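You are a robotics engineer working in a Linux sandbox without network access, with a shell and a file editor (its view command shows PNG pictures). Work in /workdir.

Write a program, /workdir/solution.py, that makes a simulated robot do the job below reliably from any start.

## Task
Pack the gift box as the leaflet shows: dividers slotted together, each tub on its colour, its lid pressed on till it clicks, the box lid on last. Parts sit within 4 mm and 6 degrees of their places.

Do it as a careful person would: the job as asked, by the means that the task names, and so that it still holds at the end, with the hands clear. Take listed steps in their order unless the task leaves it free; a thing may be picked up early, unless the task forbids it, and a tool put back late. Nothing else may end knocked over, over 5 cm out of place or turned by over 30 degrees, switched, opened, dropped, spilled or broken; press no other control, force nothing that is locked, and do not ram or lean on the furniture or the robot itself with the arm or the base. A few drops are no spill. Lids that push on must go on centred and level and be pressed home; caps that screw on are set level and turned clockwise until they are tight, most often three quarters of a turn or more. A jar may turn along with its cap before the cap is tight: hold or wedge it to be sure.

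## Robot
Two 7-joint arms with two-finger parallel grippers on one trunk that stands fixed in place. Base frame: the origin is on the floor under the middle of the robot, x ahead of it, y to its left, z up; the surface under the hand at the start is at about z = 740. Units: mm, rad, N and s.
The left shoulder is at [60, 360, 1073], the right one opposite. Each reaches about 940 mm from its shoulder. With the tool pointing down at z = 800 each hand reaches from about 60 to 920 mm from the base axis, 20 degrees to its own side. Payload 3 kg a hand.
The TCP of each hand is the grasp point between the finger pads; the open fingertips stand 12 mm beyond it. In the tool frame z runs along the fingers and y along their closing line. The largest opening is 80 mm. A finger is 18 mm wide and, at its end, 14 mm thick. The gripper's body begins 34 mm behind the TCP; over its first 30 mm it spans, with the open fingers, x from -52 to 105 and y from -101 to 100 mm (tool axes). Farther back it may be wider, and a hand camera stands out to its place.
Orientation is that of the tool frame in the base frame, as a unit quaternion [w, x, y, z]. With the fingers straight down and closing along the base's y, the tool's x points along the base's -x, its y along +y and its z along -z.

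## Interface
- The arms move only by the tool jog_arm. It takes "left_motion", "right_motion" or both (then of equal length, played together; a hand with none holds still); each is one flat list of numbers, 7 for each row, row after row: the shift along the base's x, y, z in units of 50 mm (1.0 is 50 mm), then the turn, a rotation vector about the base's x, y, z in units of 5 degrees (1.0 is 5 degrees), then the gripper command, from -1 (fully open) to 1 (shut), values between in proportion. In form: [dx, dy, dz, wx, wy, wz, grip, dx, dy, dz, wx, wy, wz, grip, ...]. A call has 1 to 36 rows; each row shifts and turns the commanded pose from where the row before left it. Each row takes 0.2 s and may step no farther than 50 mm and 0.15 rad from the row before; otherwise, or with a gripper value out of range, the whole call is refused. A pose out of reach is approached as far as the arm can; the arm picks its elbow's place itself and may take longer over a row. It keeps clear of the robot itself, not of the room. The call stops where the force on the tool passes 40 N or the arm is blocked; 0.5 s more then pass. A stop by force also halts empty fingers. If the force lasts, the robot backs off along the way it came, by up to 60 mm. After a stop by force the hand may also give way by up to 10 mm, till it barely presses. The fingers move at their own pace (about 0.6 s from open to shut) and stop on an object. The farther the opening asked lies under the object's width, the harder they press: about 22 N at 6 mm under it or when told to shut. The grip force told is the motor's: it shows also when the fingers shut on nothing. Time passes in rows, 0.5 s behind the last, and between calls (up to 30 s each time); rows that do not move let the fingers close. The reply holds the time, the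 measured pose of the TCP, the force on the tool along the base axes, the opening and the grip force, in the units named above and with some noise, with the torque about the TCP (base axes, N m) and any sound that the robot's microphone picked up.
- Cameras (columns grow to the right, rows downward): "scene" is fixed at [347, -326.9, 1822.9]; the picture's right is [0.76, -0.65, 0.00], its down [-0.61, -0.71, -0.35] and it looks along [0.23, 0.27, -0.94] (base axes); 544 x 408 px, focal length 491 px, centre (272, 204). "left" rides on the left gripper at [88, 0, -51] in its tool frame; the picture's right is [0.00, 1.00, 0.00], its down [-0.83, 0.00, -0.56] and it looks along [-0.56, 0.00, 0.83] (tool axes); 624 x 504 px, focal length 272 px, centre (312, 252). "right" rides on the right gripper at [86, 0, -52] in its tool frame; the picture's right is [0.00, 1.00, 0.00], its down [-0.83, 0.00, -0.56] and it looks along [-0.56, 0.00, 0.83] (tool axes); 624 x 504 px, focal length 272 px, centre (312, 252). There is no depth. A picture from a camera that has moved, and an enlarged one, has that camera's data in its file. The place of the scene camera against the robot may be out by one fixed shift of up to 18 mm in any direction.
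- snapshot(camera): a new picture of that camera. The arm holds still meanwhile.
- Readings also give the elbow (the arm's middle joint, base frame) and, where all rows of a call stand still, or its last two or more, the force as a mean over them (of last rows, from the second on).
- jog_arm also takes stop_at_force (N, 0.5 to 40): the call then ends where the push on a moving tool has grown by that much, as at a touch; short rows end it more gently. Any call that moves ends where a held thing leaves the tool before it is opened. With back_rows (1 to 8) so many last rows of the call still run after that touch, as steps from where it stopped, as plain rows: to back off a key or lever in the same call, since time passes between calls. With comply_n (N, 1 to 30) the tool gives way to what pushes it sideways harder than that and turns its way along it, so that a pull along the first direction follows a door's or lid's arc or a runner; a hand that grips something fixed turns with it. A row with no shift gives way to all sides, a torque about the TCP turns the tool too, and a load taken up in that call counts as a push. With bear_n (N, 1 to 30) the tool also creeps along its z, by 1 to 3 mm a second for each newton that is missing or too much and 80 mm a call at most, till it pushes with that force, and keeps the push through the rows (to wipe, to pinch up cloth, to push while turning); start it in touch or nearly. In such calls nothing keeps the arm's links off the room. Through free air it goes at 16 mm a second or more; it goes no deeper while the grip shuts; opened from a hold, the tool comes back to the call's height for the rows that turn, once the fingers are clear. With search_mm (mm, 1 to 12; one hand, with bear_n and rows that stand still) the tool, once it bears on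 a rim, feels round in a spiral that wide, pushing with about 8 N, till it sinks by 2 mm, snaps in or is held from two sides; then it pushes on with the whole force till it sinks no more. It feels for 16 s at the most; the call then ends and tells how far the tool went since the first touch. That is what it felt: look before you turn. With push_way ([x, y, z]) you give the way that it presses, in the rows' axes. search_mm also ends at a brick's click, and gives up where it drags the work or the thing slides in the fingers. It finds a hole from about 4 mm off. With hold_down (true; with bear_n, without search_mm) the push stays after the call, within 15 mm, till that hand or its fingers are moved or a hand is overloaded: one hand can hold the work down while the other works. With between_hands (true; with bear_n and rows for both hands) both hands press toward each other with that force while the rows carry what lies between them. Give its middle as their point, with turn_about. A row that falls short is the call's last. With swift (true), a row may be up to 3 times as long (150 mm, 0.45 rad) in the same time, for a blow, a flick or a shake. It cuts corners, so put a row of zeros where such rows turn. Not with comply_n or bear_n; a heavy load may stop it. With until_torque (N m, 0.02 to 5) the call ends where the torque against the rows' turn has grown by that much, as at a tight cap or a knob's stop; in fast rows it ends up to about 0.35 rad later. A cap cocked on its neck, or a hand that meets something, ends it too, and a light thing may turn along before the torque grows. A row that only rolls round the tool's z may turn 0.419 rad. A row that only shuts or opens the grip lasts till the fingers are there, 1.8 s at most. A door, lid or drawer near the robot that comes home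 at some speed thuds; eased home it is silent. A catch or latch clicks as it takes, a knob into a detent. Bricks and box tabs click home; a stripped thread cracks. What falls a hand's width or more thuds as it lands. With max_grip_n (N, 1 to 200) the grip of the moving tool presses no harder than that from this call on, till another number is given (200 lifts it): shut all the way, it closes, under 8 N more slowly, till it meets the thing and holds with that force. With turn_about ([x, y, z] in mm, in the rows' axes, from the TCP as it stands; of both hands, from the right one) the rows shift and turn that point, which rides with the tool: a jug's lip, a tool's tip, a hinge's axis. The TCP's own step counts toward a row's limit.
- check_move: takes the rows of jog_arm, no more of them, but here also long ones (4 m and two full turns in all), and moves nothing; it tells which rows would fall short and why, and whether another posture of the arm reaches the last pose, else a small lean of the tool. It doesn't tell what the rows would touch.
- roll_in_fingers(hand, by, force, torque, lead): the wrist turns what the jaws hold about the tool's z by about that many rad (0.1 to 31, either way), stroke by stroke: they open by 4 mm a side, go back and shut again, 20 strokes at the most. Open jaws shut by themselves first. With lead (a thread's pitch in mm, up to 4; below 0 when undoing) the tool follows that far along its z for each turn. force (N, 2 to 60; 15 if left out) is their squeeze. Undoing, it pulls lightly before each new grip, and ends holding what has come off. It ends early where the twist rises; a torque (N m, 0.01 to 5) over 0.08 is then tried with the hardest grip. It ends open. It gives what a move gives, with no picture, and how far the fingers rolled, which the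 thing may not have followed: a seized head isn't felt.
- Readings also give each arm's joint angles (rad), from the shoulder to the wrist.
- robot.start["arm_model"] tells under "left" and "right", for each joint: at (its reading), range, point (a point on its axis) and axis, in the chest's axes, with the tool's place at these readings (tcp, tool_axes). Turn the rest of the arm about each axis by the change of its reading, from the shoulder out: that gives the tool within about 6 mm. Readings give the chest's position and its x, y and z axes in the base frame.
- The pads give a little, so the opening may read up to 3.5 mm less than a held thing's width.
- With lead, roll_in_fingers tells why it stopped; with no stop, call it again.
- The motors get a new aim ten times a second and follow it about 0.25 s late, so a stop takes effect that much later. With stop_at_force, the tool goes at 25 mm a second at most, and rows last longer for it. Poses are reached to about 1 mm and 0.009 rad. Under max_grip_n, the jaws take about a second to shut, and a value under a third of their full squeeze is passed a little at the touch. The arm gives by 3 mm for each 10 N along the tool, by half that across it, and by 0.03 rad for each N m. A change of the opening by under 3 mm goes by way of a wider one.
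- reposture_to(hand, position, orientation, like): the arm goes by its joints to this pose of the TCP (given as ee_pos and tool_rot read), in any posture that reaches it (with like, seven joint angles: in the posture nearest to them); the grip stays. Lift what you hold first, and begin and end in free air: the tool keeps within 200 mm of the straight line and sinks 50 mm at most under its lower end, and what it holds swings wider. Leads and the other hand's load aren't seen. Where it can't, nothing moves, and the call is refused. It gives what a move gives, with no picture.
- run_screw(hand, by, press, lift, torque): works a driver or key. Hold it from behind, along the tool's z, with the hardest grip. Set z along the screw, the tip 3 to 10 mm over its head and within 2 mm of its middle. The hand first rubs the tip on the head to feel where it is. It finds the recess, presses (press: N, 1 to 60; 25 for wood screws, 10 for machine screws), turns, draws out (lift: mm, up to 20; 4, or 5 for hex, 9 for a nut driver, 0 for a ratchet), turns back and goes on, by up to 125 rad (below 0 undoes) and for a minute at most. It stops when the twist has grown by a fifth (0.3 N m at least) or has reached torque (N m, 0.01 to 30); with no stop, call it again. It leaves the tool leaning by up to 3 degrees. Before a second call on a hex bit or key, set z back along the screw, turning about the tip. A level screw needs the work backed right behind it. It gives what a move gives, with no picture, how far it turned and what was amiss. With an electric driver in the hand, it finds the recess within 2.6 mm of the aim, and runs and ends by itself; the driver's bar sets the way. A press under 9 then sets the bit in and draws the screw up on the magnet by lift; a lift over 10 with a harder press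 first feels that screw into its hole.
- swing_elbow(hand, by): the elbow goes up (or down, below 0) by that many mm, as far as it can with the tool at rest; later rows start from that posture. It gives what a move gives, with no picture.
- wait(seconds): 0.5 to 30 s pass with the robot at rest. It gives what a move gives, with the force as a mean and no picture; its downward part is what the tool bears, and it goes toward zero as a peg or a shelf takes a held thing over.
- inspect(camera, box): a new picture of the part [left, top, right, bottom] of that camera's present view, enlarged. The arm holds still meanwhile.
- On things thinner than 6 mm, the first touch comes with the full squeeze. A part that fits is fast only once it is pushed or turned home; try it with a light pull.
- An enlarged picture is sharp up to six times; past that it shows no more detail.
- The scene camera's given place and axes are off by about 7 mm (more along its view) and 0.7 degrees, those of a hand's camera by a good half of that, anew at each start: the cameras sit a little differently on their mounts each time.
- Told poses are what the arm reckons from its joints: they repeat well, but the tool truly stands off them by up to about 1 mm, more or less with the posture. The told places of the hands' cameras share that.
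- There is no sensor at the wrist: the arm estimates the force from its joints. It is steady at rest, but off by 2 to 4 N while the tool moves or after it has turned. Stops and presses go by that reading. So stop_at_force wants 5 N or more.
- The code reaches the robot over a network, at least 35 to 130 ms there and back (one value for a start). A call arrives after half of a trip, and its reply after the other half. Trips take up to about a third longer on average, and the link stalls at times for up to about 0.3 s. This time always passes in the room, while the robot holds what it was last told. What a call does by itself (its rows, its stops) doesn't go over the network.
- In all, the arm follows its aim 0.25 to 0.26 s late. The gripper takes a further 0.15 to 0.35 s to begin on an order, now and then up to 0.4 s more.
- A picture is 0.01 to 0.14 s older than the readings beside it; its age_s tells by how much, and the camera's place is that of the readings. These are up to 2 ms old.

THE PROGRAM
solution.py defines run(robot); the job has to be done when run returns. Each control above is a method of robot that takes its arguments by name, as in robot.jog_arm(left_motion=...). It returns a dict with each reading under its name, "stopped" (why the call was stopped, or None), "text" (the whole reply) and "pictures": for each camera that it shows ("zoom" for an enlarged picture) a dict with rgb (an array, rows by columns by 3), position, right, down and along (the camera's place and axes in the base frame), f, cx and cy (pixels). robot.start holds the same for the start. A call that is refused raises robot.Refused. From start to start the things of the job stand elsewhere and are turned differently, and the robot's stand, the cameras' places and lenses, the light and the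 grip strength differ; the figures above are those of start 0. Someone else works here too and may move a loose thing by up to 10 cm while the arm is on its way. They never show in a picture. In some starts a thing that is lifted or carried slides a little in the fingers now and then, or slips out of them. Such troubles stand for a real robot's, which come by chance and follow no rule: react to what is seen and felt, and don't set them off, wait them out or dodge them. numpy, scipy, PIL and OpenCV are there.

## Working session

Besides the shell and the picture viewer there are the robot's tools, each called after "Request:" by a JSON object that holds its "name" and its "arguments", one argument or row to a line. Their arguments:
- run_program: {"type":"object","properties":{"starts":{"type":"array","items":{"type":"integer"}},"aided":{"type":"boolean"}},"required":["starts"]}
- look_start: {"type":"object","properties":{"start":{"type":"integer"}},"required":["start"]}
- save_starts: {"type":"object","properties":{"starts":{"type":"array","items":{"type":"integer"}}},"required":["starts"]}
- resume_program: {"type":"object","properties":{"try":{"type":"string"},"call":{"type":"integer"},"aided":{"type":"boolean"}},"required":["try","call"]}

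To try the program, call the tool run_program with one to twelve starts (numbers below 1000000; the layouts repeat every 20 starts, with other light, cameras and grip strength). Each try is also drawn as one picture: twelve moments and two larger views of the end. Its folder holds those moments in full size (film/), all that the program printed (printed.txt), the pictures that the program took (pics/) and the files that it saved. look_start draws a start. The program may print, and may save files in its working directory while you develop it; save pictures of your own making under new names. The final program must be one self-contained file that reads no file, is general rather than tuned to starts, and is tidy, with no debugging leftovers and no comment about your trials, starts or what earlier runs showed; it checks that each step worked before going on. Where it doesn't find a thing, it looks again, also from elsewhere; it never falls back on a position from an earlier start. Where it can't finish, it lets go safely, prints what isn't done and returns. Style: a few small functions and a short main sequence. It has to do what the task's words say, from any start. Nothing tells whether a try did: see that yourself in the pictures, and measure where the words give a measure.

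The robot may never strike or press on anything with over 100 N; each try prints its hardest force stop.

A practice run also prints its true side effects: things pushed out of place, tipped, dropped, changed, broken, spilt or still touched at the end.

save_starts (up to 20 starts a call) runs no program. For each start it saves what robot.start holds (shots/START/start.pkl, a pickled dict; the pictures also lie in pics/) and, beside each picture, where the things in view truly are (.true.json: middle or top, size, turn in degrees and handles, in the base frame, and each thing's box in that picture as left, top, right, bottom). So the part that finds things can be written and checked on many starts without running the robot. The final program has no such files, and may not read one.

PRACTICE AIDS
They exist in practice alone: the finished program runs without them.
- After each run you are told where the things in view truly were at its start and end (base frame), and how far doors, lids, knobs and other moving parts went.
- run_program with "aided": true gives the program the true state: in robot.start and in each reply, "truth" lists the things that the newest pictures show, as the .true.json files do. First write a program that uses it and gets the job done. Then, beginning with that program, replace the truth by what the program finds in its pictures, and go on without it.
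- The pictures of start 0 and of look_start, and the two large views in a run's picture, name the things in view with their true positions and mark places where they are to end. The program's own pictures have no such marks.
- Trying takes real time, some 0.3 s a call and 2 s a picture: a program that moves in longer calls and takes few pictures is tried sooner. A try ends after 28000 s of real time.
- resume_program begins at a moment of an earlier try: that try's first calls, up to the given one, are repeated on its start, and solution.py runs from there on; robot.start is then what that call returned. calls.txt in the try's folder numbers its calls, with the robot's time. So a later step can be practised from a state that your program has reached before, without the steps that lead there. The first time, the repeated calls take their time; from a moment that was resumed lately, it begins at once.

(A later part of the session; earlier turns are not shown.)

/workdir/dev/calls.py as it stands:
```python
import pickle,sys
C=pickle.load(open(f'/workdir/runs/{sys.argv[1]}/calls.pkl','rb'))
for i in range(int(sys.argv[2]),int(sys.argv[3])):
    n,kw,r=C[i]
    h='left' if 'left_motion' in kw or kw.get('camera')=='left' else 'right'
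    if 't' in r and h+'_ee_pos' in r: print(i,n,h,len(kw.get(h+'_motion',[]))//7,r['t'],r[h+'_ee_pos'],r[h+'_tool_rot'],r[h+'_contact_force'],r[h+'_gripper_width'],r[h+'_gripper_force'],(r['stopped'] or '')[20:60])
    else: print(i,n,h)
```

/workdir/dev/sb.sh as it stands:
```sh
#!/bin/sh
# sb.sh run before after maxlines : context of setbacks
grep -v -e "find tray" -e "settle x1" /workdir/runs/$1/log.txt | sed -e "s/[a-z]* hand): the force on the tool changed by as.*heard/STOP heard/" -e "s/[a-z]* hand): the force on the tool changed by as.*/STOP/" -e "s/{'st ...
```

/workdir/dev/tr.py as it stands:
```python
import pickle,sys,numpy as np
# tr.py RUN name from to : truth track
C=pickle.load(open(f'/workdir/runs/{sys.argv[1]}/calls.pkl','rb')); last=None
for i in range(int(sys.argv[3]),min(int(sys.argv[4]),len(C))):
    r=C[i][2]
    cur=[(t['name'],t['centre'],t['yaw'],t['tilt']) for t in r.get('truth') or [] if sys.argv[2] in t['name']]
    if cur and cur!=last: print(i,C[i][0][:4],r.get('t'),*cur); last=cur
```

```bash
cd /workdir; ls shots | head -30 | tr '\n' ' '; ls shots/0 shots/0/pics 2>/dev/null; python - <<'E'
import json,glob,numpy as np
for s in range(20):
    T={}
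    for f in glob.glob(f'shots/{s}/**/*.true.json',recursive=True):
        d=json.load(open(f)); d=d if isinstance(d,list) else d.get('things',d)
        for t in d: T.setdefault(t['name'],t)
    if s==0:
        for k,t in T.items(): print(k,{a:b for a,b in t.items() if a!='name'})
    L=T.get('long divider'); lf=[t for k,t in T.items() if 'leaflet' in k or 'card' in k]
    print(s,L and (L['centre'],L['yaw']),[(t['centre'],t['size'],t['yaw']) for t in lf])
E
```

```text
0 1 10 11 12 13 14 15 16 17 18 19 2 3 4 5 6 7 8 9 shots/0:
pics
start.pkl

shots/0/pics:
000_left.json
000_left.png
000_left.true.json
000_right.json
000_right.png
000_right.true.json
000_scene.json
000_scene.png
000_scene.true.json
gift box {'centre': [578.0, -20.0, 755.0], 'size': [210.0, 142.0, 30.0], 'yaw': -90.0, 'tilt': 0, 'foot_top_z': [740.0, 770.0], 'box': [212, 159, 297, 257]}
long divider {'centre': [714.0, 265.0, 761.0], 'size': [202.0, 2.0, 26.0], 'yaw': -84.0, 'tilt': 0, 'foot_top_z': [748.0, 774.0], 'box': [206, 69, 263, 124]}
short divider {'centre': [680.0, 262.0, 761.0], 'size': [134.0, 2.0, 26.0], 'yaw': -84.0, 'tilt': 0, 'foot_top_z': [748.0, 774.0], 'box': [207, 87, 244, 124]}
cashew tub {'centre': [466.0, 260.0, 765.0], 'size': [52.0, 52.0, 42.0], 'yaw': -85.0, 'tilt': 0, 'foot_top_z': [744.0, 786.0], 'box': [142, 141, 167, 167]}
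almond tub {'centre': [437.0, -82.0, 761.0], 'size': [52.0, 52.0, 42.0], 'yaw': 24.0, 'tilt': 0, 'foot_top_z': [740.0, 782.0], 'box': [221, 257, 231, 274]}
pistachio tub {'centre': [539.0, 343.0, 765.0], 'size': [52.0, 52.0, 42.0], 'yaw': -45.0, 'tilt': 0, 'foot_top_z': [744.0, 786.0], 'box': [148, 101, 171, 127]}
raisin tub {'centre': [541.0, 172.0, 765.0], 'size': [52.0, 52.0, 42.0], 'yaw': -76.0, 'tilt': 0, 'foot_top_z': [744.0, 786.0], 'box': [190, 148, 213, 174]}
date tub {'centre': [454.0, 338.0, 765.0], 'size': [52.0, 52.0, 42.0], 'yaw': -99.0, 'tilt': 0, 'foot_top_z': [744.0, 786.0], 'box': [120, 122, 144, 148]}
walnut tub {'centre': [433.0, 25.0, 761.0], 'size': [52.0, 52.0, 42.0], 'yaw': 58.0, 'tilt': 0, 'foot_top_z': [740.0, 782.0], 'box': [190, 222, 215, 248]}
gift box lid {'centre': [728.0, -320.0, 767.0], 'size': [220.0, 152.0, 55.0], 'yaw': -100.0, 'tilt': 0, 'foot_top_z': [740.0, 795.0], 'box': [369, 244, 464, 331]}
tub lid {'centre': [553.0, -203.0, 750.0], 'size': [54.0, 54.0, 11.0], 'yaw': 68.0, 'tilt': 0, 'foot_top_z': [744.0, 755.0], 'box': [297, 266, 321, 291]}
0 ([714.0, 265.0, 761.0], -84.0) []
1 ([713.0, 262.0, 761.0], -89.0) []
2 ([767.0, 250.0, 761.0], -90.0) []
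3 ([817.0, 200.0, 761.0], -90.0) []
4 ([658.0, 208.0, 761.0], -86.0) []
5 ([759.0, 267.0, 761.0], -86.0) []
6 ([758.0, 184.0, 761.0], -86.0) []
7 ([821.0, 275.0, 761.0], -89.0) []
8 ([767.0, 250.0, 761.0], -90.0) []
9 ([817.0, 250.0, 761.0], -90.0) []
10 ([767.0, 250.0, 761.0], -90.0) []
11 ([720.0, 229.0, 761.0], -93.0) []
12 ([659.0, 286.0, 761.0], -91.0) []
13 ([717.0, 200.0, 761.0], -90.0) []
14 ([667.0, 250.0, 761.0], -90.0) []
15 ([660.0, 213.0, 761.0], -83.0) []
16 ([657.0, 207.0, 761.0], -86.0) []
17 ([709.0, 261.0, 761.0], -88.0) []
18 ([768.0, 207.0, 761.0], -85.0) []
19 ([763.0, 335.0, 761.0], -85.0) []
```

```bash
cd /workdir; sh dev/sb.sh 014_start14 14 2 34; echo -----; sh dev/sb.sh 014_start18 14 2 40; echo ----; sh dev/sb.sh 014_start13 6 8 30
```

```text
-----
----
```

```bash
cd /workdir; for s in 13 14 18; do echo "== $s"; cat runs/014_start$s/printed.txt; grep -n "confirm tub lid" runs/014_start$s/log.txt | sed -e 's/  */ /g' | cut -c1-150; done; grep -c "" runs/014_start14/log.txt
```

```text
== 13
Setback: the fingers missed the tub lid
The gift box is packed.
233: fit confirm tub lid m=0.88 at [ 612.8 -139.3 779. ] h=44.9 tilt=0.7 moved [ 0.2 -0.6 1.1] err [-0.1 -0.2 0.5] ttilt 0 0.0s
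254: fit confirm tub lid m=0.84 at [ 544.1 -140. 778.7] h=45.0 tilt=0.7 moved [-1.1 -0.5 0.9] err [ 0.1 -0.9 0.2] ttilt 0 0.1s
275: fit confirm tub lid m=0.88 at [612.5 -70.4 779.3] h=45.2 tilt=0.8 moved [0.7 0.6 1.2] err [-0.4 68.6 0.8] ttilt 0 0.0s
296: fit confirm tub lid m=0.88 at [544.7 -70.8 779. ] h=45.0 tilt=0.8 moved [0.4 0.2 1. ] err [-0.3 -0.7 0.5] ttilt 0 0.1s
328: fit confirm tub lid m=0.87 at [611. -3.7 779.1] h=45.1 tilt=0.9 moved [-1.6 0. 0.9] err [-0.9 -0.7 0.6] ttilt 0 0.0s
349: fit confirm tub lid m=0.76 at [545.4 -3.5 779.1] h=45.0 tilt=0.6 moved [ 0.1 -0.9 0.8] err [-0.6 -0.5 0.6] ttilt 0 0.0s
== 14
Setback: the tub lid does not stay in its place
The gift box is packed.
237: fit confirm tub lid m=0.91 at [561.3 -90.1 778.1] h=45.1 tilt=0.5 moved [-1.3 0.6 0. ] err [ 0.3 -1.1 -0.4] ttilt 0 0.0s
258: fit confirm tub lid m=0.93 at [495.2 -91.7 778.2] h=45.2 tilt=0.8 moved [-0.9 -1.7 0.1] err [ 0.3 -0.6 -0.3] ttilt 0 0.1s
279: fit confirm tub lid m=0.92 at [564.2 -24.4 778.3] h=45.1 tilt=0.6 moved [-0.7 -3.3 -0. ] err [ 3.2 64.7 -0.2] ttilt 0 0.0s
290: fit confirm tub lid m=0.92 at [565.3 -24.3 778.2] h=45.1 tilt=0.7 moved [ 0.3 -4.1 0.1] err [ 4.3 64.7 -0.3] ttilt 0 0.0s
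301: fit confirm tub lid m=0.92 at [565.3 -24. 778.3] h=45.1 tilt=0.7 moved [ 0.5 -3.7 0. ] err [ 4.4 65.1 -0.2] ttilt 0 0.0s
314: fit confirm tub lid m=0.87 at [563.2 -20.8 778.1] h=45.1 tilt=0.4 moved [ 1.1 -0.3 -0.2] err [ 2.3 68.3 -0.4] ttilt 0 0.0s
335: fit confirm tub lid m=0.93 at [494.2 -21.5 778.2] h=45.1 tilt=0.7 moved [ 0.1 0.2 -0.1] err [ 0.3 -0.4 -0.3] ttilt 0 0.0s
356: fit confirm tub lid m=0.86 at [559.8 49.5 778.2] h=45.1 tilt=0.7 moved [0.7 3.7 0. ] err [-0.2 -0.5 -0.3] ttilt 0 0.0s
367: fit confirm tub lid m=0.89 at [559.2 49.4 778.5] h=45.2 tilt=0.6 moved [0.1 4.1 0.2] err [ 0.2 -0.5 -0. ] ttilt 0 0.0s
378: fit confirm tub lid m=0.89 at [563.1 46.9 778.1] h=45.1 tilt=0.5 moved [ 0.9 -0.6 -0.1] err [ 0.1 -0.1 -0.4] ttilt 0 0.0s
399: fit confirm tub lid m=0.86 at [493.9 45.4 778.3] h=45.2 tilt=0.6 moved [-0.7 -0.6 0. ] err [-0.1 -0.5 -0.2] ttilt 0 0.0s
== 18
Setback: the tub lid does not stay in its place
The gift box is packed.
237: fit confirm tub lid m=0.87 at [ 663.6 -141.4 778.9] h=45.5 tilt=0.9 moved [0.7 0.2 0.7] err [-0.4 -2.3 0.4] ttilt 0 0.0s
258: fit confirm tub lid m=0.83 at [ 598.3 -147. 779. ] h=45.7 tilt=0.8 moved [-1.1 -5. 0.8] err [ 0.4 -1.9 0.4] ttilt 0 0.0s
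269: fit confirm tub lid m=0.87 at [ 599.2 -146.2 778.9] h=45.7 tilt=0.9 moved [ 0.1 -5.3 0.7] err [-0.8 -2.1 0.4] ttilt 0 0.0s
280: fit confirm tub lid m=0.84 at [ 599. -145.6 778.8] h=45.7 tilt=0.8 moved [ 0.3 -4.9 0.7] err [ 0.1 -1.5 0.3] ttilt 0 0.0s
293: fit confirm tub lid m=0.86 at [ 599.8 -145.4 778.7] h=45.7 tilt=0.8 moved [ 1.1 -5.1 0.5] err [-0.2 -2.4 0.2] ttilt 0 0.0s
304: fit confirm tub lid m=0.90 at [ 597.3 -143.2 778.8] h=45.7 tilt=0.7 moved [ 0.7 -1.6 0.7] err [ 0.3 -2.1 0.3] ttilt 0 0.0s
325: fit confirm tub lid m=0.83 at [663.7 -74.1 778.9] h=45.6 tilt=1.1 moved [ 0.7 -0.1 0.6] err [-0.3 65. 0.4] ttilt 0 0.0s
346: fit confirm tub lid m=0.85 at [596.8 -75.5 778.8] h=45.7 tilt=0.9 moved [ 1.1 -1.5 0.3] err [-0.1 -2.4 0.3] ttilt 0 0.0s
367: fit confirm tub lid m=0.87 at [660.9 -6.7 778.8] h=45.8 tilt=1.0 moved [-1.3 0.4 0.2] err [-0.1 -1.6 0.3] ttilt 0 0.0s
388: fit confirm tub lid m=0.79 at [595.3 -6.9 778.8] h=45.7 tilt=0.8 moved [ 0.7 -0.7 0.3] err [ 0.3 -1.9 0.3] ttilt 0 0.0s
419
```

```bash
cd /workdir; python - <<'E'
import cv2,numpy as np
ims=[cv2.imread(f'shots/{s}/pics/000_scene.png') for s in (0,3,6,10,13,19)]
cv2.imwrite('view/a.png',np.vstack([np.hstack(ims[:3]),np.hstack(ims[3:])]))
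E
```

```text
(no output)
```

View /workdir/view/a.png

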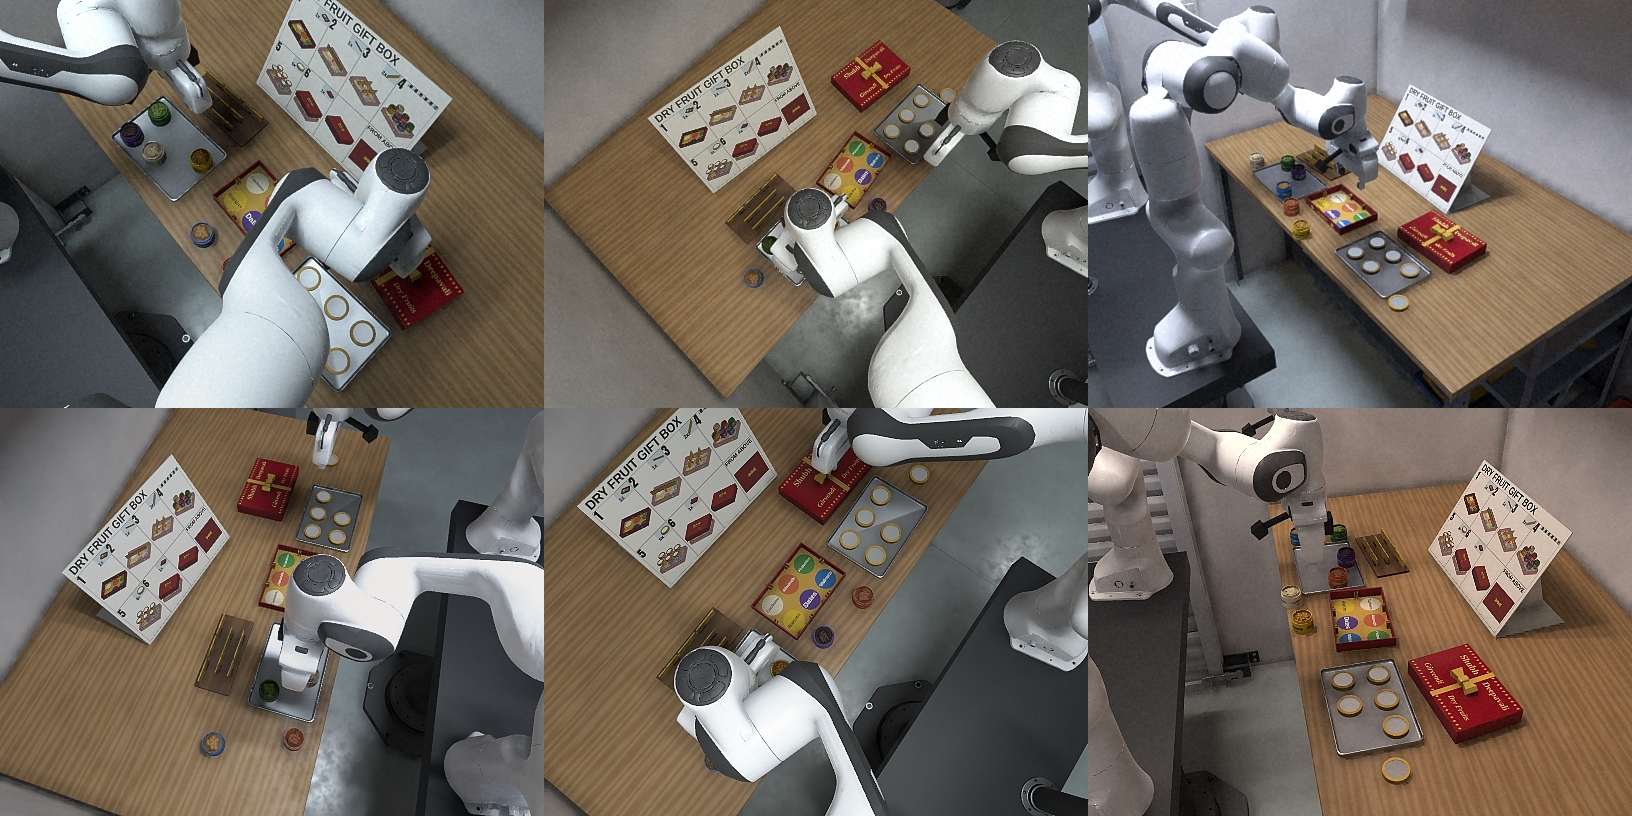

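```bash
cd /workdir; awk '/#26[0-9] /{f=1} f' runs/014_start14/log.txt | grep -v -e find -e snapshot | sed -e 's/  */ /g' -e 's/ght hand.*heard/STOP heard/' -e 's/ght hand.*/STOP/' | cut -c1-150 | awk '/fit sight tub lid/{n++} n>=1' | head -42; python dev/calls.py 014_start14 270 292 | cut -c1-130
```

```text
 fit sight tub lid m=0.90 at [ 513.4 -363.3 743.7] h=45.0 tilt=0.0 moved [ 0.2 0.3 -0.3] err [ 0.4 -0.3 -0.8] ttilt 0 0.0s
 pick tub lid [ 513.4 -363.3 743.7] yaw 45 lean 0.0
 settle x1 [ 0.78 -0.33 -0.37 0.21 0.09 0.08] goal [ 513.4 -363.3 779.7]
 #291 t=531.0 right [513.5, -363.2, 757.3] F [0.1, -1.6, -0.3] w 60.7 {'stop_at_force': 8} 
 fit as_held tub lid m=0.74 at [515.3 -1.6 836.6] h=45.5 tilt=1.3 moved [-1.1 -0.1 1.1] err [ 0.4 -0.5 0.1] ttilt 0 0.0s
 fit fitted box m=0.89 at [528.4 -21.7 739.8] h=0.1 tilt=0.0 moved [ 0.1 -0.2 0. ] err [ 0.4 -0.7 -0.2] dyaw 0.1 ttilt 0 0.0s
 fit place date tub m=0.94 at [494. -21.5 743.8] h=-44.9 tilt=0.0 moved [-0.5 -0.1 0.1] err [ 1. -0.5 -0.3] ttilt 0 0.0s
 settle x1 [ 0.55 -0.05 -0.42 0.3 -0.01 0.18] goal [494.6 -20.8 809.2]
 #297 t=541.5 right [495.4, -20.3, 792.6] F [0.4, -1.3, 1.6] w 52.2 {'stop_at_force': 7} STOP
 #298 t=543.0 right [494.6, -20.7, 791.1] F [2.7, 0.9, 16.7] w 52.2 {'stop_at_force': 30} heard: snap
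== confirm call 301
 fit fitted box m=0.86 at [528.3 -21.7 739.8] h=0.1 tilt=0.0 moved [-0.1 0. 0. ] err [ 0.3 -0.7 -0.2] dyaw 0.1 ttilt 0 0.0s
 fit confirm tub lid m=0.93 at [494.2 -21.5 778.2] h=45.1 tilt=0.7 moved [ 0.1 0.2 -0.1] err [ 0.3 -0.4 -0.3] ttilt 0 0.0s
== close_tub cashew call 303
 fit sight tub lid m=0.85 at [ 432.2 -211.6 743.9] h=50.0 tilt=0.0 moved [ 0.1 0.8 -0.1] err [ 0.2 -0.6 -0.6] ttilt 0 0.0s
 pick tub lid [ 432.2 -211.6 743.9] yaw 50 lean 0.0
 settle x1 [-0.14 0.04 0.97 0.05 -0.1 -0.16] goal [ 432.2 -211.6 779.9]
 #309 t=562.2 right [432.6, -211.6, 759.3] F [1.2, 0.5, -0.9] w 61.0 {'stop_at_force': 8} 
 fit as_held tub lid m=0.80 at [583.4 67.2 835.3] h=45.6 tilt=1.4 moved [-0.8 -0.1 -0.9] err [ 0.5 -0.7 -0.2] ttilt 0 0.0s
 fit fitted box m=0.79 at [528.2 -21.7 739.7] h=0.1 tilt=0.0 moved [-0.1 -0.1 -0.1] err [ 0.2 -0.7 -0.3] dyaw 0.1 ttilt 0 0.0s
 fit place cashew tub m=0.91 at [561.7 46.7 743.9] h=-44.9 tilt=0.0 moved [-0.5 0. 0.2] err [ 0.7 -0.3 -0.2] ttilt 0 0.0s
 settle x2 [-0.02 0.14 0.77 0.27 0.09 -0.3 ] goal [561.9 47.1 811.1]
 #316 t=574.4 right [562.4, 47.4, 793.5] F [0.2, -1.0, 0.4] w 52.5 {'stop_at_force': 7} iSTOP heard: snap
 #317 t=575.9 right [562.4, 47.5, 793.1] F [1.6, 2.7, 12.7] w 52.5 {'stop_at_force': 30} 
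== confirm call 320
 fit fitted box m=0.62 at [528.1 -21.8 739.6] h=0.1 tilt=0.0 moved [-0.1 -0. -0.1] err [ 0.1 -0.8 -0.4] dyaw 0.1 ttilt 0 0.0s
 fit confirm tub lid m=0.86 at [559.8 49.5 778.2] h=45.1 tilt=0.7 moved [0.7 3.7 0. ] err [-0.2 -0.5 -0.3] ttilt 0 0.0s
 pick tub lid [559.8 49.5 778.2] yaw 45 lean 0.0
 settle x1 [-0.4 -0.05 0.09 -0.11 -0.04 -0.41] goal [559.8 49.5 814.2]
 #324 t=586.0 right [560.3, 49.3, 793.0] F [-0.4, -1.1, -0.2] w 61.4 {'stop_at_force': 8} 
 fit as_held tub lid m=0.86 at [583.2 67.8 835.3] h=45.0 tilt=0.9 moved [-0.3 -0.3 -0.5] err [ 0.2 -0.1 -0.2] ttilt 0 0.0s
 fit fitted box m=0.66 at [528.1 -21.8 739.6] h=0.2 tilt=0.0 moved [ 0.1 0. -0. ] err [ 0.1 -0.8 -0.4] dyaw 0.2 ttilt 0 0.0s
 settle x1 [ 0.04 0.25 -0.26 0.23 -0.17 0.23] goal [561.7 46.6 824.6]
 #330 t=596.1 right [562.0, 46.5, 793.2] F [1.3, -1.1, 0.2] w 52.2 {'stop_at_force': 7} iSTOP
 fit fitted box m=0.65 at [528.3 -21.7 739.7] h=0.2 tilt=0.0 moved [0.2 0.1 0.1] err [ 0.3 -0.7 -0.3] dyaw 0.2 ttilt 0 0.0s
 fit confirm tub lid m=0.89 at [559.2 49.4 778.5] h=45.2 tilt=0.6 moved [0.1 4.1 0.2] err [ 0.2 -0.5 -0. ] ttilt 0 0.0s
 pick tub lid [559.2 49.4 778.5] yaw 45 lean 0.0
 settle x1 [-0.18 -0.25 -0.04 -0.11 -0.04 -0.31] goal [559.2 49.4 814.5]
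 #336 t=605.2 right [559.4, 49.5, 792.2] F [-2.2, -0.9, -0.1] w 61.4 {'stop_at_force': 8} 
 fit as_held tub lid m=0.89 at [583.5 67.8 835.8] h=45.5 tilt=1.0 moved [-0.2 -0.3 -0.1] err [ 0.5 -1.1 0.3] ttilt 0 0.0s
 fit fitted box m=0.64 at [528.1 -21.7 739.8] h=0.1 tilt=0.0 moved [-0.2 -0.1 0. ] err [ 0.1 -0.7 -0.2] dyaw 0.1 ttilt 0 0.0s
 settle x1 [ 0.18 0.42 0.02 0.2 -0.11 0.12] goal [561.8 46.5 824.3]
270 jog_arm right 10 490.4 [564.8, -22.9, 792.3] [0.0, -0.384, 0.924, 0.001] [-0.9, -3.0, 1.7] 60.7 0.0 
271 jog_arm right 3 492.0 [564.9, -23.1, 792.4] [0.001, -0.383, 0.924, -0.001] [-1.2, -2.0, 0.8] 52.5 32.8 
272 jog_arm right 4 493.4 [564.8, -23.2, 854.6] [0.001, -0.383, 0.924, -0.001] [0.1, -1.1, -2.2] 52.5 32.9 
273 jog_arm right 3 494.6 [583.1, -0.2, 850.3] [0.0, -0.383, 0.924, -0.001] [-1.6, -1.4, -1.0] 52.5 32.7 
274 snapshot right
275 jog_arm right 4 496.2 [563.0, -21.0, 824.3] [0.009, -0.387, 0.922, 0.005] [-0.2, -0.5, 0.2] 52.5 32.4 
276 jog_arm right 16 500.0 [563.3, -20.6, 792.7] [0.009, -0.383, 0.924, 0.004] [-1.2, -0.7, 0.2] 52.5 33.0 ight hand): the force o
277 jog_arm right 3 501.6 [563.3, -20.6, 792.7] [0.009, -0.383, 0.924, 0.004] [-0.6, -0.7, -0.1] 62.5 0.0 
278 jog_arm right 4 503.0 [562.9, -20.2, 839.5] [0.009, -0.383, 0.924, 0.004] [0.4, 0.2, -2.4] 62.5 0.1 
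279 jog_arm right 3 504.2 [562.9, -20.2, 839.5] [0.009, -0.383, 0.924, 0.004] [0.0, 0.1, -2.3] 62.5 0.2 
280 jog_arm right 16 508.0 [468.6, -401.7, 1000.9] [0.003, -0.002, 1.0, 0.001] [-1.4, 0.6, 0.9] 62.5 0.0 
281 jog_arm left 10 510.6 [417.7, 147.9, 1059.8] [-0.042, 0.0, 0.999, 0.001] [1.3, 1.7, 2.0] 79.5 0.0 
282 snapshot left
283 jog_arm right 16 514.5 [584.5, -0.7, 870.5] [-0.001, -0.384, 0.924, 0.0] [-2.3, -3.5, -2.3] 62.5 0.1 
284 snapshot right
285 jog_arm left 10 517.3 [468.4, 358.8, 1000.0] [-0.003, 0.002, 1.0, 0.0] [1.1, 0.9, 2.2] 79.5 0.0 
286 jog_arm right 16 521.1 [488.3, -361.5, 1059.5] [-0.13, 0.0, 0.992, -0.001] [-1.1, -0.3, 1.0] 79.5 0.1 
287 snapshot right
288 jog_arm right 12 526.8 [534.6, -342.7, 816.2] [-0.003, -0.382, 0.924, 0.001] [-1.6, -0.8, -0.8] 60.7 0.0 
289 snapshot right
290 jog_arm right 4 528.4 [512.6, -363.0, 780.1] [0.0, -0.382, 0.924, -0.002] [-0.9, 0.3, -0.9] 60.7 0.0 
291 jog_arm right 10 531.0 [513.5, -363.2, 757.3] [0.002, -0.382, 0.924, 0.002] [0.1, -1.6, -0.3] 60.7 0.0 
```

```bash
cd /workdir; python dev/tr.py 014_start14 "cashew" 310 348 | cut -c1-100; python dev/calls.py 014_start14 328 334 | cut -c1-130; python dev/tr.py 014_start18 "walnut" 225 290 | cut -c1-100;  python dev/calls.py 014_start18 226 246 | cut -c1-130
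```

```text
310 jog_ 564.3 ('cashew tub', [561.0, 47.0, 765.0], -160.0, 0)
316 jog_ 574.4 ('cashew tub', [562.0, 48.0, 765.0], -160.0, 1)
318 jog_ 577.1 ('cashew tub', [562.0, 47.0, 765.0], -160.0, 0)
319 jog_ 578.7 ('cashew tub', [560.0, 50.0, 765.0], -158.0, 0)
326 jog_ 589.5 ('cashew tub', [560.0, 50.0, 826.0], -158.0, 0)
327 jog_ 590.7 ('cashew tub', [583.0, 69.0, 822.0], -158.0, 0)
329 jog_ 592.3 ('cashew tub', [562.0, 47.0, 797.0], -158.0, 1)
330 jog_ 596.1 ('cashew tub', [562.0, 47.0, 765.0], -157.0, 0)
331 jog_ 597.7 ('cashew tub', [559.0, 51.0, 765.0], -157.0, 0)
332 jog_ 599.1 ('cashew tub', [559.0, 50.0, 765.0], -156.0, 0)
338 jog_ 608.7 ('cashew tub', [559.0, 50.0, 827.0], -156.0, 0)
339 jog_ 609.9 ('cashew tub', [583.0, 68.0, 822.0], -156.0, 0)
341 jog_ 611.5 ('cashew tub', [562.0, 47.0, 797.0], -156.0, 1)
342 jog_ 615.4 ('cashew tub', [563.0, 47.0, 765.0], -156.0, 0)
328 snapshot right
329 jog_arm right 4 592.3 [561.7, 46.3, 824.9] [0.006, -0.382, 0.924, 0.002] [-2.6, -0.3, -0.1] 52.2 32.9 
330 jog_arm right 16 596.1 [562.0, 46.5, 793.2] [0.009, -0.387, 0.922, 0.005] [1.3, -1.1, 0.2] 52.2 32.9 ight hand): the force on 
331 jog_arm right 3 597.7 [561.9, 46.5, 793.1] [0.009, -0.386, 0.923, 0.005] [1.1, -1.1, -0.1] 62.2 0.3 
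332 jog_arm right 4 599.1 [561.8, 46.3, 839.9] [0.009, -0.386, 0.923, 0.005] [1.0, -0.9, 0.0] 62.2 0.0 
333 jog_arm right 4 600.5 [582.7, 67.3, 850.6] [-0.002, -0.383, 0.924, -0.002] [2.7, -1.9, -0.5] 62.2 0.1 
225 jog_ 415.9 ('walnut tub', [598.0, -145.0, 765.0], -162.0, 0)
227 jog_ 420.3 ('walnut tub', [599.0, -146.0, 765.0], -162.0, 0)
228 jog_ 421.7 ('walnut tub', [599.0, -146.0, 828.0], -162.0, 0)
229 jog_ 423.1 ('walnut tub', [617.0, -120.0, 823.0], -162.0, 0)
230 snap None ('walnut tub', [617.0, -120.0, 822.0], -162.0, 0)
231 jog_ 424.8 ('walnut tub', [597.0, -141.0, 797.0], -162.0, 1)
232 jog_ 426.0 ('walnut tub', [595.0, -141.0, 797.0], -162.0, 1)
233 jog_ 429.8 ('walnut tub', [596.0, -141.0, 765.0], -162.0, 0)
234 jog_ 431.4 ('walnut tub', [600.0, -144.0, 765.0], -162.0, 0)
235 jog_ 432.8 ('walnut tub', [600.0, -144.0, 765.0], -163.0, 0)
240 jog_ 440.6 ('walnut tub', [600.0, -145.0, 765.0], -163.0, 0)
241 jog_ 442.0 ('walnut tub', [600.0, -145.0, 828.0], -163.0, 0)
242 jog_ 443.2 ('walnut tub', [618.0, -120.0, 822.0], -163.0, 0)
244 jog_ 444.8 ('walnut tub', [595.0, -142.0, 797.0], -163.0, 1)
245 jog_ 448.6 ('walnut tub', [596.0, -141.0, 765.0], -163.0, 0)
246 jog_ 450.7 ('walnut tub', [600.0, -144.0, 765.0], -164.0, 0)
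247 jog_ 452.1 ('walnut tub', [599.0, -144.0, 765.0], -164.0, 0)
252 jog_ 459.8 ('walnut tub', [600.0, -144.0, 765.0], -164.0, 0)
253 jog_ 461.2 ('walnut tub', [600.0, -144.0, 828.0], -164.0, 0)
254 jog_ 462.4 ('walnut tub', [617.0, -119.0, 823.0], -164.0, 0)
256 jog_ 464.0 ('walnut tub', [596.0, -142.0, 796.0], -164.0, 1)
257 jog_ 467.9 ('walnut tub', [597.0, -141.0, 765.0], -164.0, 0)
258 jog_ 469.5 ('walnut tub', [600.0, -143.0, 765.0], -164.0, 0)
268 jog_ 488.1 ('walnut tub', [601.0, -145.0, 765.0], -164.0, 0)
269 jog_ 489.5 ('walnut tub', [601.0, -145.0, 827.0], -164.0, 0)
270 jog_ 490.7 ('walnut tub', [617.0, -121.0, 822.0], -164.0, 0)
271 snap None ('walnut tub', [617.0, -121.0, 822.0], -165.0, 0)
272 jog_ 492.4 ('walnut tub', [596.0, -141.0, 796.0], -164.0, 1)
273 jog_ 496.2 ('walnut tub', [597.0, -141.0, 765.0], -165.0, 0)
274 jog_ 497.8 ('walnut tub', [597.0, -141.0, 765.0], -164.0, 0)
226 jog_arm right 11 418.7 [598.4, -147.0, 792.5] [0.001, -0.387, 0.922, 0.002] [-1.8, 1.0, 2.1] 61.3 0.0 
227 jog_arm right 3 420.3 [598.4, -147.0, 792.4] [0.001, -0.387, 0.922, 0.0] [-1.7, 0.9, 2.0] 52.9 31.2 
228 jog_arm right 4 421.7 [598.5, -147.5, 855.1] [0.0, -0.387, 0.922, 0.001] [-0.3, 0.7, 0.6] 52.9 30.6 
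229 jog_arm right 4 423.1 [616.0, -120.7, 850.0] [0.002, -0.387, 0.922, -0.003] [-0.2, -0.3, -0.8] 52.9 31.0 
230 snapshot right
231 jog_arm right 4 424.8 [595.7, -143.0, 824.1] [0.007, -0.388, 0.922, 0.005] [-1.0, 0.4, 1.0] 52.9 30.4 
232 jog_arm right 3 426.0 [594.1, -143.3, 824.0] [0.011, -0.392, 0.92, 0.007] [0.4, 0.1, 0.9] 52.9 30.8 
233 jog_arm right 16 429.8 [595.3, -142.8, 792.4] [0.011, -0.388, 0.921, 0.003] [-3.8, 1.0, -0.5] 52.9 30.9 ight hand): the force 
234 jog_arm right 3 431.4 [595.3, -142.8, 792.3] [0.011, -0.388, 0.921, 0.003] [-2.9, -0.1, -0.7] 62.9 0.5 
235 jog_arm right 4 432.8 [595.1, -143.2, 840.0] [0.011, -0.388, 0.921, 0.003] [-1.5, 0.1, 0.4] 62.9 0.0 
236 jog_arm right 4 434.2 [616.9, -121.1, 850.1] [-0.001, -0.388, 0.922, 0.0] [-1.8, 1.2, 0.2] 62.9 0.0 
237 snapshot right
238 jog_arm right 4 436.4 [598.8, -146.2, 815.4] [-0.001, -0.388, 0.922, 0.0] [-1.7, 0.1, 0.7] 61.3 0.1 
239 jog_arm right 10 439.0 [598.9, -146.1, 792.4] [0.0, -0.388, 0.922, 0.0] [-0.7, -0.5, -1.1] 61.3 0.0 
240 jog_arm right 3 440.6 [598.9, -146.0, 792.5] [0.0, -0.391, 0.921, 0.0] [-0.6, -1.2, -0.8] 52.8 30.4 
241 jog_arm right 4 442.0 [599.0, -146.0, 855.2] [0.001, -0.391, 0.921, 0.0] [-0.2, 0.8, -2.0] 52.8 30.8 
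242 jog_arm right 3 443.2 [616.6, -121.0, 849.9] [0.001, -0.391, 0.921, 0.0] [-0.3, 0.1, -1.9] 52.8 31.0 
243 snapshot right
244 jog_arm right 4 444.8 [594.2, -143.1, 824.6] [0.007, -0.387, 0.922, 0.003] [0.9, 2.6, 0.0] 52.8 30.8 
245 jog_arm right 16 448.6 [595.2, -142.5, 792.5] [0.012, -0.388, 0.922, 0.005] [-0.5, -1.9, 3.9] 52.8 30.4 
```

```bash
cd /workdir; cat > solution.py <<'E'
import numpy as np
def run(robot):
    S={'r':robot.start}
    def tub():
        return [t['centre'] for t in S['r']['truth'] if 'cashew' in t['name']]
    def jog(d,op,n=1,**k):
        rows=[]
        for i in range(n): rows+=[d[0]/50/n,d[1]/50/n,d[2]/50/n,0,0,0,1-op/40]
        S['r']=robot.jog_arm(right_motion=rows,**k); return S['r']
    Z=(0,0,0)
    def show(t): print(t,tub(),S['r']['right_gripper_width'],S['r']['right_gripper_force'],S['r']['t'])
    show('start')
    for rep in range(2):
        jog(Z,62.2,3); show('plain open')
        jog(Z,0,3); show(' shut')
        jog(Z,0,3,max_grip_n=5); show(' eased')
        jog(Z,62.2,3); show('eased open')
        jog(Z,0,3,max_grip_n=200); show(' shut')
        for o in (49,52,55,58,62): jog(Z,o,2); show(f'step open {o}')
        jog(Z,0,3,max_grip_n=15); show(' shut 15')
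        jog(Z,62.2,3); show('open from 15')
        jog(Z,0,3,max_grip_n=200); show(' shut')
    jog(Z,62.2,3); jog((0,0,60),62.2,4)
    def L(t):
        r=S['r']; print(t,r['t'],r['left_ee_pos'],r['left_elbow'],r['left_joint angles'],r['stopped'])
    L('left')
    S['r']=robot.swing_elbow(hand='left',by=100); L('swing'); print(S['r']['text'][:300])
    q=S['r']['left_joint angles']
    S['r']=robot.reposture_to(hand='left',position=S['r']['left_ee_pos'],orientation=S['r']['left_tool_rot'],like=[q[0]+q[2],q[1],0,q[3],0,q[5],q[6]]); L('repost'); print(S['r']['text'][:300])
    q=S['r']['left_joint angles']
    S['r']=robot.reposture_to(hand='left',position=[600,380,1000],orientation=[0,0,1,0],like=[0,0,0,2.3,0,0.9,0]); L('repost2'); print(S['r']['text'][:300])
E
```

```text
(no output)
```

Request:
{"name": "resume_program", "arguments": {
  "try": "014_start14",
  "call": 330,
  "aided": true
}}

```text
start 14: the program ran to its end; ended at 642 s after 31 calls; force stops 0; side effects: none; picture: runs/015_start14/film.png
truly, at the start (base frame, mm): gift box middle [528.0, -20.0, 755.0], turned -90.0 degrees; long divider middle [667.0, 250.0, 761.0], turned -90.0 degrees; short divider middle [633.0, 250.0, 761.0], turned -90.0 degrees; short divider middle [599.0, 250.0, 761.0], turned -90.0 degrees; cashew tub middle [474.0, 216.0, 765.0], turned -160.0 degrees; almond tub middle [439.0, 324.0, 765.0], turned 8.0 degrees; pistachio tub middle [563.0, 409.0, 761.0], turned -28.0 degrees; raisin tub middle [389.0, 81.0, 761.0], turned 39.0 degrees; date tub middle [388.0, -65.0, 761.0], turned -123.0 degrees; walnut tub middle [471.0, 409.0, 761.0], turned 97.0 degrees; gift box lid middle [665.0, -316.0, 767.0], turned -89.0 degrees; tub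 lid middle [512.0, -211.0, 750.0], turned 90.0 degrees; tub lid middle [512.0, -287.0, 750.0], turned 90.0 degrees; tub lid middle [513.0, -363.0, 750.0], turned 90.0 degrees; tub lid middle [432.0, -211.0, 750.0], turned 90.0 degrees; tub lid middle [432.0, -287.0, 750.0], turned 90.0 degrees
truly, at the end (base frame, mm): gift box middle [528.0, -21.0, 755.0], turned -90.0 degrees; long divider middle [528.0, -21.0, 757.0], turned -90.0 degrees; short divider middle [528.0, 13.0, 757.0], turned 0.0 degrees; short divider middle [528.0, -56.0, 757.0], turned 0.0 degrees; cashew tub middle [562.0, 48.0, 765.0], turned -155.0 degrees; almond tub middle [563.0, -20.0, 765.0], turned 9.0 degrees; pistachio tub middle [561.0, -89.0, 765.0], turned -28.0 degrees; raisin tub middle [494.0, 46.0, 765.0], turned 39.0 degrees; date tub middle [494.0, -21.0, 765.0], turned -123.0 degrees; walnut tub middle [495.0, -91.0, 765.0], turned 97.0 degrees; gift box lid middle [665.0, -316.0, 767.0], turned -89.0 degrees; tub lid middle [512.0, -211.0, 750.0], turned 90.0 degrees; tub lid middle [561.0, -89.0, 784.0], turned 101.0 degrees; tub lid middle [494.0, -21.0, 784.0], turned 90.0 degrees; tub lid middle [562.0, 48.0, 784.0], turned 90.0 degrees; tub lid middle [495.0, -91.0, 784.0], turned 101.0 degrees
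 6.8 601.0
eased open [[562.0, 48.0, 765.0]] 61.8 0.0 602.6
 shut [[562.0, 48.0, 765.0]] 52.2 33.1 604.7
step open 49 [[562.0, 48.0, 765.0]] 52.5 19.7 606.2
step open 52 [[562.0, 48.0, 765.0]] 52.2 32.5 607.7
step open 55 [[562.0, 49.0, 765.0]] 55.1 0.4 609.2
step open 58 [[562.0, 49.0, 765.0]] 58.1 0.2 610.2
step open 62 [[562.0, 49.0, 765.0]] 62.2 0.1 611.2
 shut 15 [[563.0, 48.0, 765.0]] 52.5 12.9 613.0
open from 15 [[563.0, 48.0, 765.0]] 62.5 0.2 614.6
 shut [[563.0, 48.0, 765.0]] 52.2 33.0 616.2
plain open [[563.0, 48.0, 765.0]] 62.2 0.1 617.6
 shut [[563.0, 48.0, 765.0]] 52.2 33.2 619.2
 eased [[563.0, 48.0, 765.0]] 52.9 7.4 620.4
eased open [[563.0, 48.0, 765.0]] 61.8 0.1 622.0
 shut [[563.0, 48.0, 765.0]] 52.2 32.4 623.7
step open 49 [[563.0, 48.0, 765.0]] 52.5 20.7 625.2
step open 52 [[563.0, 48.0, 765.0]] 52.2 32.2 626.7
step open 55 [[563.0, 48.0, 765.0]] 55.1 0.1 627.7
step open 58 [[563.0, 48.0, 765.0]] 58.1 0.0 628.7
step open 62 [[563.0, 48.0, 765.0]] 62.2 0.1 629.7
 shut 15 [[562.0, 48.0, 765.0]] 52.5 13.1 631.5
open from 15 [[562.0, 48.0, 765.0]] 62.5 0.1 633.0
 shut [[562.0, 48.0, 765.0]] 52.2 33.2 634.7
left 637.6 [468.6, 358.9, 999.8] [43.1, 464.9, 1382.0] [0.815, -0.457, -0.81, 2.597, -0.412, 0.92, 0.314] None
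swing 639.1 [468.4, 358.5, 999.9] [39.1, 394.2, 1397.1] [0.319, -0.337, -0.318, 2.611, -0.134, 0.862, 0.101] None
t: 639.1
left_ee_pos: [468.4, 358.5, 999.9]
left_tool_rot: [-0.003, 0.003, 1.0, -0.001]
left_contact_force: [1.1, 0.5, 2.9]
left_torque: [0.02, 0.11, 0.1]
left_gripper_width: 79.5
left_gripper_force: 0.1
left_joint angles: [0.319, -0.337, -0.318, 2.611, -0.134, 0.862, 0.101]
left_elbow: [39.1, 394.2
repost 640.4 [468.3, 358.5, 999.9] [39.2, 365.0, 1398.9] [0.049, -0.321, -0.045, 2.613, -0.017, 0.855, 0.012] None
t: 640.4
left_ee_pos: [468.3, 358.5, 999.9]
left_tool_rot: [-0.003, 0.003, 1.0, 0.0]
left_contact_force: [1.6, 0.1, 2.3]
left_torque: [0.08, 0.16, 0.06]
left_gripper_width: 79.5
left_gripper_force: 0.0
left_joint angles: [0.049, -0.321, -0.045, 2.613, -0.017, 0.855, 0.012]
left_elbow: [39.2, 365.0, 
repost2 641.9 [599.8, 379.7, 1000.1] [161.8, 362.2, 1383.1] [0.037, 0.061, -0.072, 2.185, 0.002, 0.899, -0.037] None
t: 641.9
left_ee_pos: [599.8, 379.7, 1000.1]
left_tool_rot: [-0.002, 0.0, 1.0, 0.002]
left_contact_force: [1.1, 0.9, 3.0]
left_torque: [-0.03, 0.19, 0.1]
left_gripper_width: 79.5
left_gripper_force: 0.1
left_joint angles: [0.037, 0.061, -0.072, 2.185, 0.002, 0.899, -0.037]
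left_elbow: [161.8, 362.2,
```

```bash
cd /workdir; head -6 runs/015_start14/printed.txt
```

```text
start [[562.0, 47.0, 765.0]] 52.2 32.7 596.1
plain open [[559.0, 51.0, 765.0]] 62.2 0.2 597.7
 shut [[562.0, 48.0, 765.0]] 52.2 32.7 599.8
 eased [[562.0, 48.0, 765.0]] 52.9 6.8 601.0
eased open [[562.0, 48.0, 765.0]] 61.8 0.0 602.6
 shut [[562.0, 48.0, 765.0]] 52.2 33.1 604.7
```

```bash
cd /workdir; cat > dev/head.py <<'E'
import numpy as np
def run(robot):
    S={'r':robot.start}
    def tub():
        return [t['centre'] for t in S['r']['truth'] if 'cashew' in t['name']]
    def jog(d,op,n=1,**k):
        rows=[]
        for i in range(n): rows+=[d[0]/50/n,d[1]/50/n,d[2]/50/n,0,0,0,1-op/40]
        S['r']=robot.jog_arm(right_motion=rows,**k); return S['r']
    Z=(0,0,0)
    def show(t): print(t,tub(),S['r']['right_gripper_width'],S['r']['right_gripper_force'],S['r']['t'])
E
cp dev/head.py solution.py; cat >> solution.py <<'E'
    jog(Z,0,2,max_grip_n=5); show(' eased')
    jog(Z,62.2,3,max_grip_n=200); show('eased open')
    jog((0,0,50),62.2,4); show('risen')
E
```

```text
(no output)
```

Request:
{"name": "resume_program", "arguments": {
  "try": "014_start14",
  "call": 330,
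  "aided": true
}}

```text
start 14: the program ran to its end; ended at 600 s after 3 calls; force stops 0; side effects: none; picture: runs/016_start14/film.png
truly, at the start (base frame, mm): gift box middle [528.0, -20.0, 755.0], turned -90.0 degrees; long divider middle [667.0, 250.0, 761.0], turned -90.0 degrees; short divider middle [633.0, 250.0, 761.0], turned -90.0 degrees; short divider middle [599.0, 250.0, 761.0], turned -90.0 degrees; cashew tub middle [474.0, 216.0, 765.0], turned -160.0 degrees; almond tub middle [439.0, 324.0, 765.0], turned 8.0 degrees; pistachio tub middle [563.0, 409.0, 761.0], turned -28.0 degrees; raisin tub middle [389.0, 81.0, 761.0], turned 39.0 degrees; date tub middle [388.0, -65.0, 761.0], turned -123.0 degrees; walnut tub middle [471.0, 409.0, 761.0], turned 97.0 degrees; gift box lid middle [665.0, -316.0, 767.0], turned -89.0 degrees; tub lid middle [512.0, -211.0, 750.0], turned 90.0 degrees; tub lid middle [512.0, -287.0, 750.0], turned 90.0 degrees; tub lid middle [513.0, -363.0, 750.0], turned 90.0 degrees; tub lid middle [432.0, -211.0, 750.0], turned 90.0 degrees; tub lid middle [432.0, -287.0, 750.0], turned 90.0 degrees
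truly, at the end (base frame, mm): gift box middle [528.0, -21.0, 755.0], turned -90.0 degrees; long divider middle [528.0, -21.0, 757.0], turned -90.0 degrees; short divider middle [528.0, 13.0, 757.0], turned 0.0 degrees; short divider middle [528.0, -56.0, 757.0], turned 0.0 degrees; cashew tub middle [562.0, 47.0, 765.0], turned -157.0 degrees; almond tub middle [563.0, -20.0, 765.0], turned 9.0 degrees; pistachio tub middle [561.0, -89.0, 765.0], turned -28.0 degrees; raisin tub middle [494.0, 46.0, 765.0], turned 39.0 degrees; date tub middle [494.0, -21.0, 765.0], turned -123.0 degrees; walnut tub middle [495.0, -91.0, 765.0], turned 97.0 degrees; gift box lid middle [665.0, -316.0, 767.0], turned -89.0 degrees; tub lid middle [512.0, -211.0, 750.0], turned 90.0 degrees; tub lid middle [561.0, -89.0, 784.0], turned 101.0 degrees; tub lid middle [494.0, -21.0, 784.0], turned 90.0 degrees; tub lid middle [562.0, 47.0, 784.0], turned 89.0 degrees; tub lid middle [495.0, -91.0, 784.0], turned 101.0 degrees
 eased [[562.0, 47.0, 765.0]] 52.9 7.5 597.6
eased open [[562.0, 47.0, 765.0]] 61.8 0.0 599.0
risen [[562.0, 47.0, 765.0]] 61.8 0.0 600.4
```

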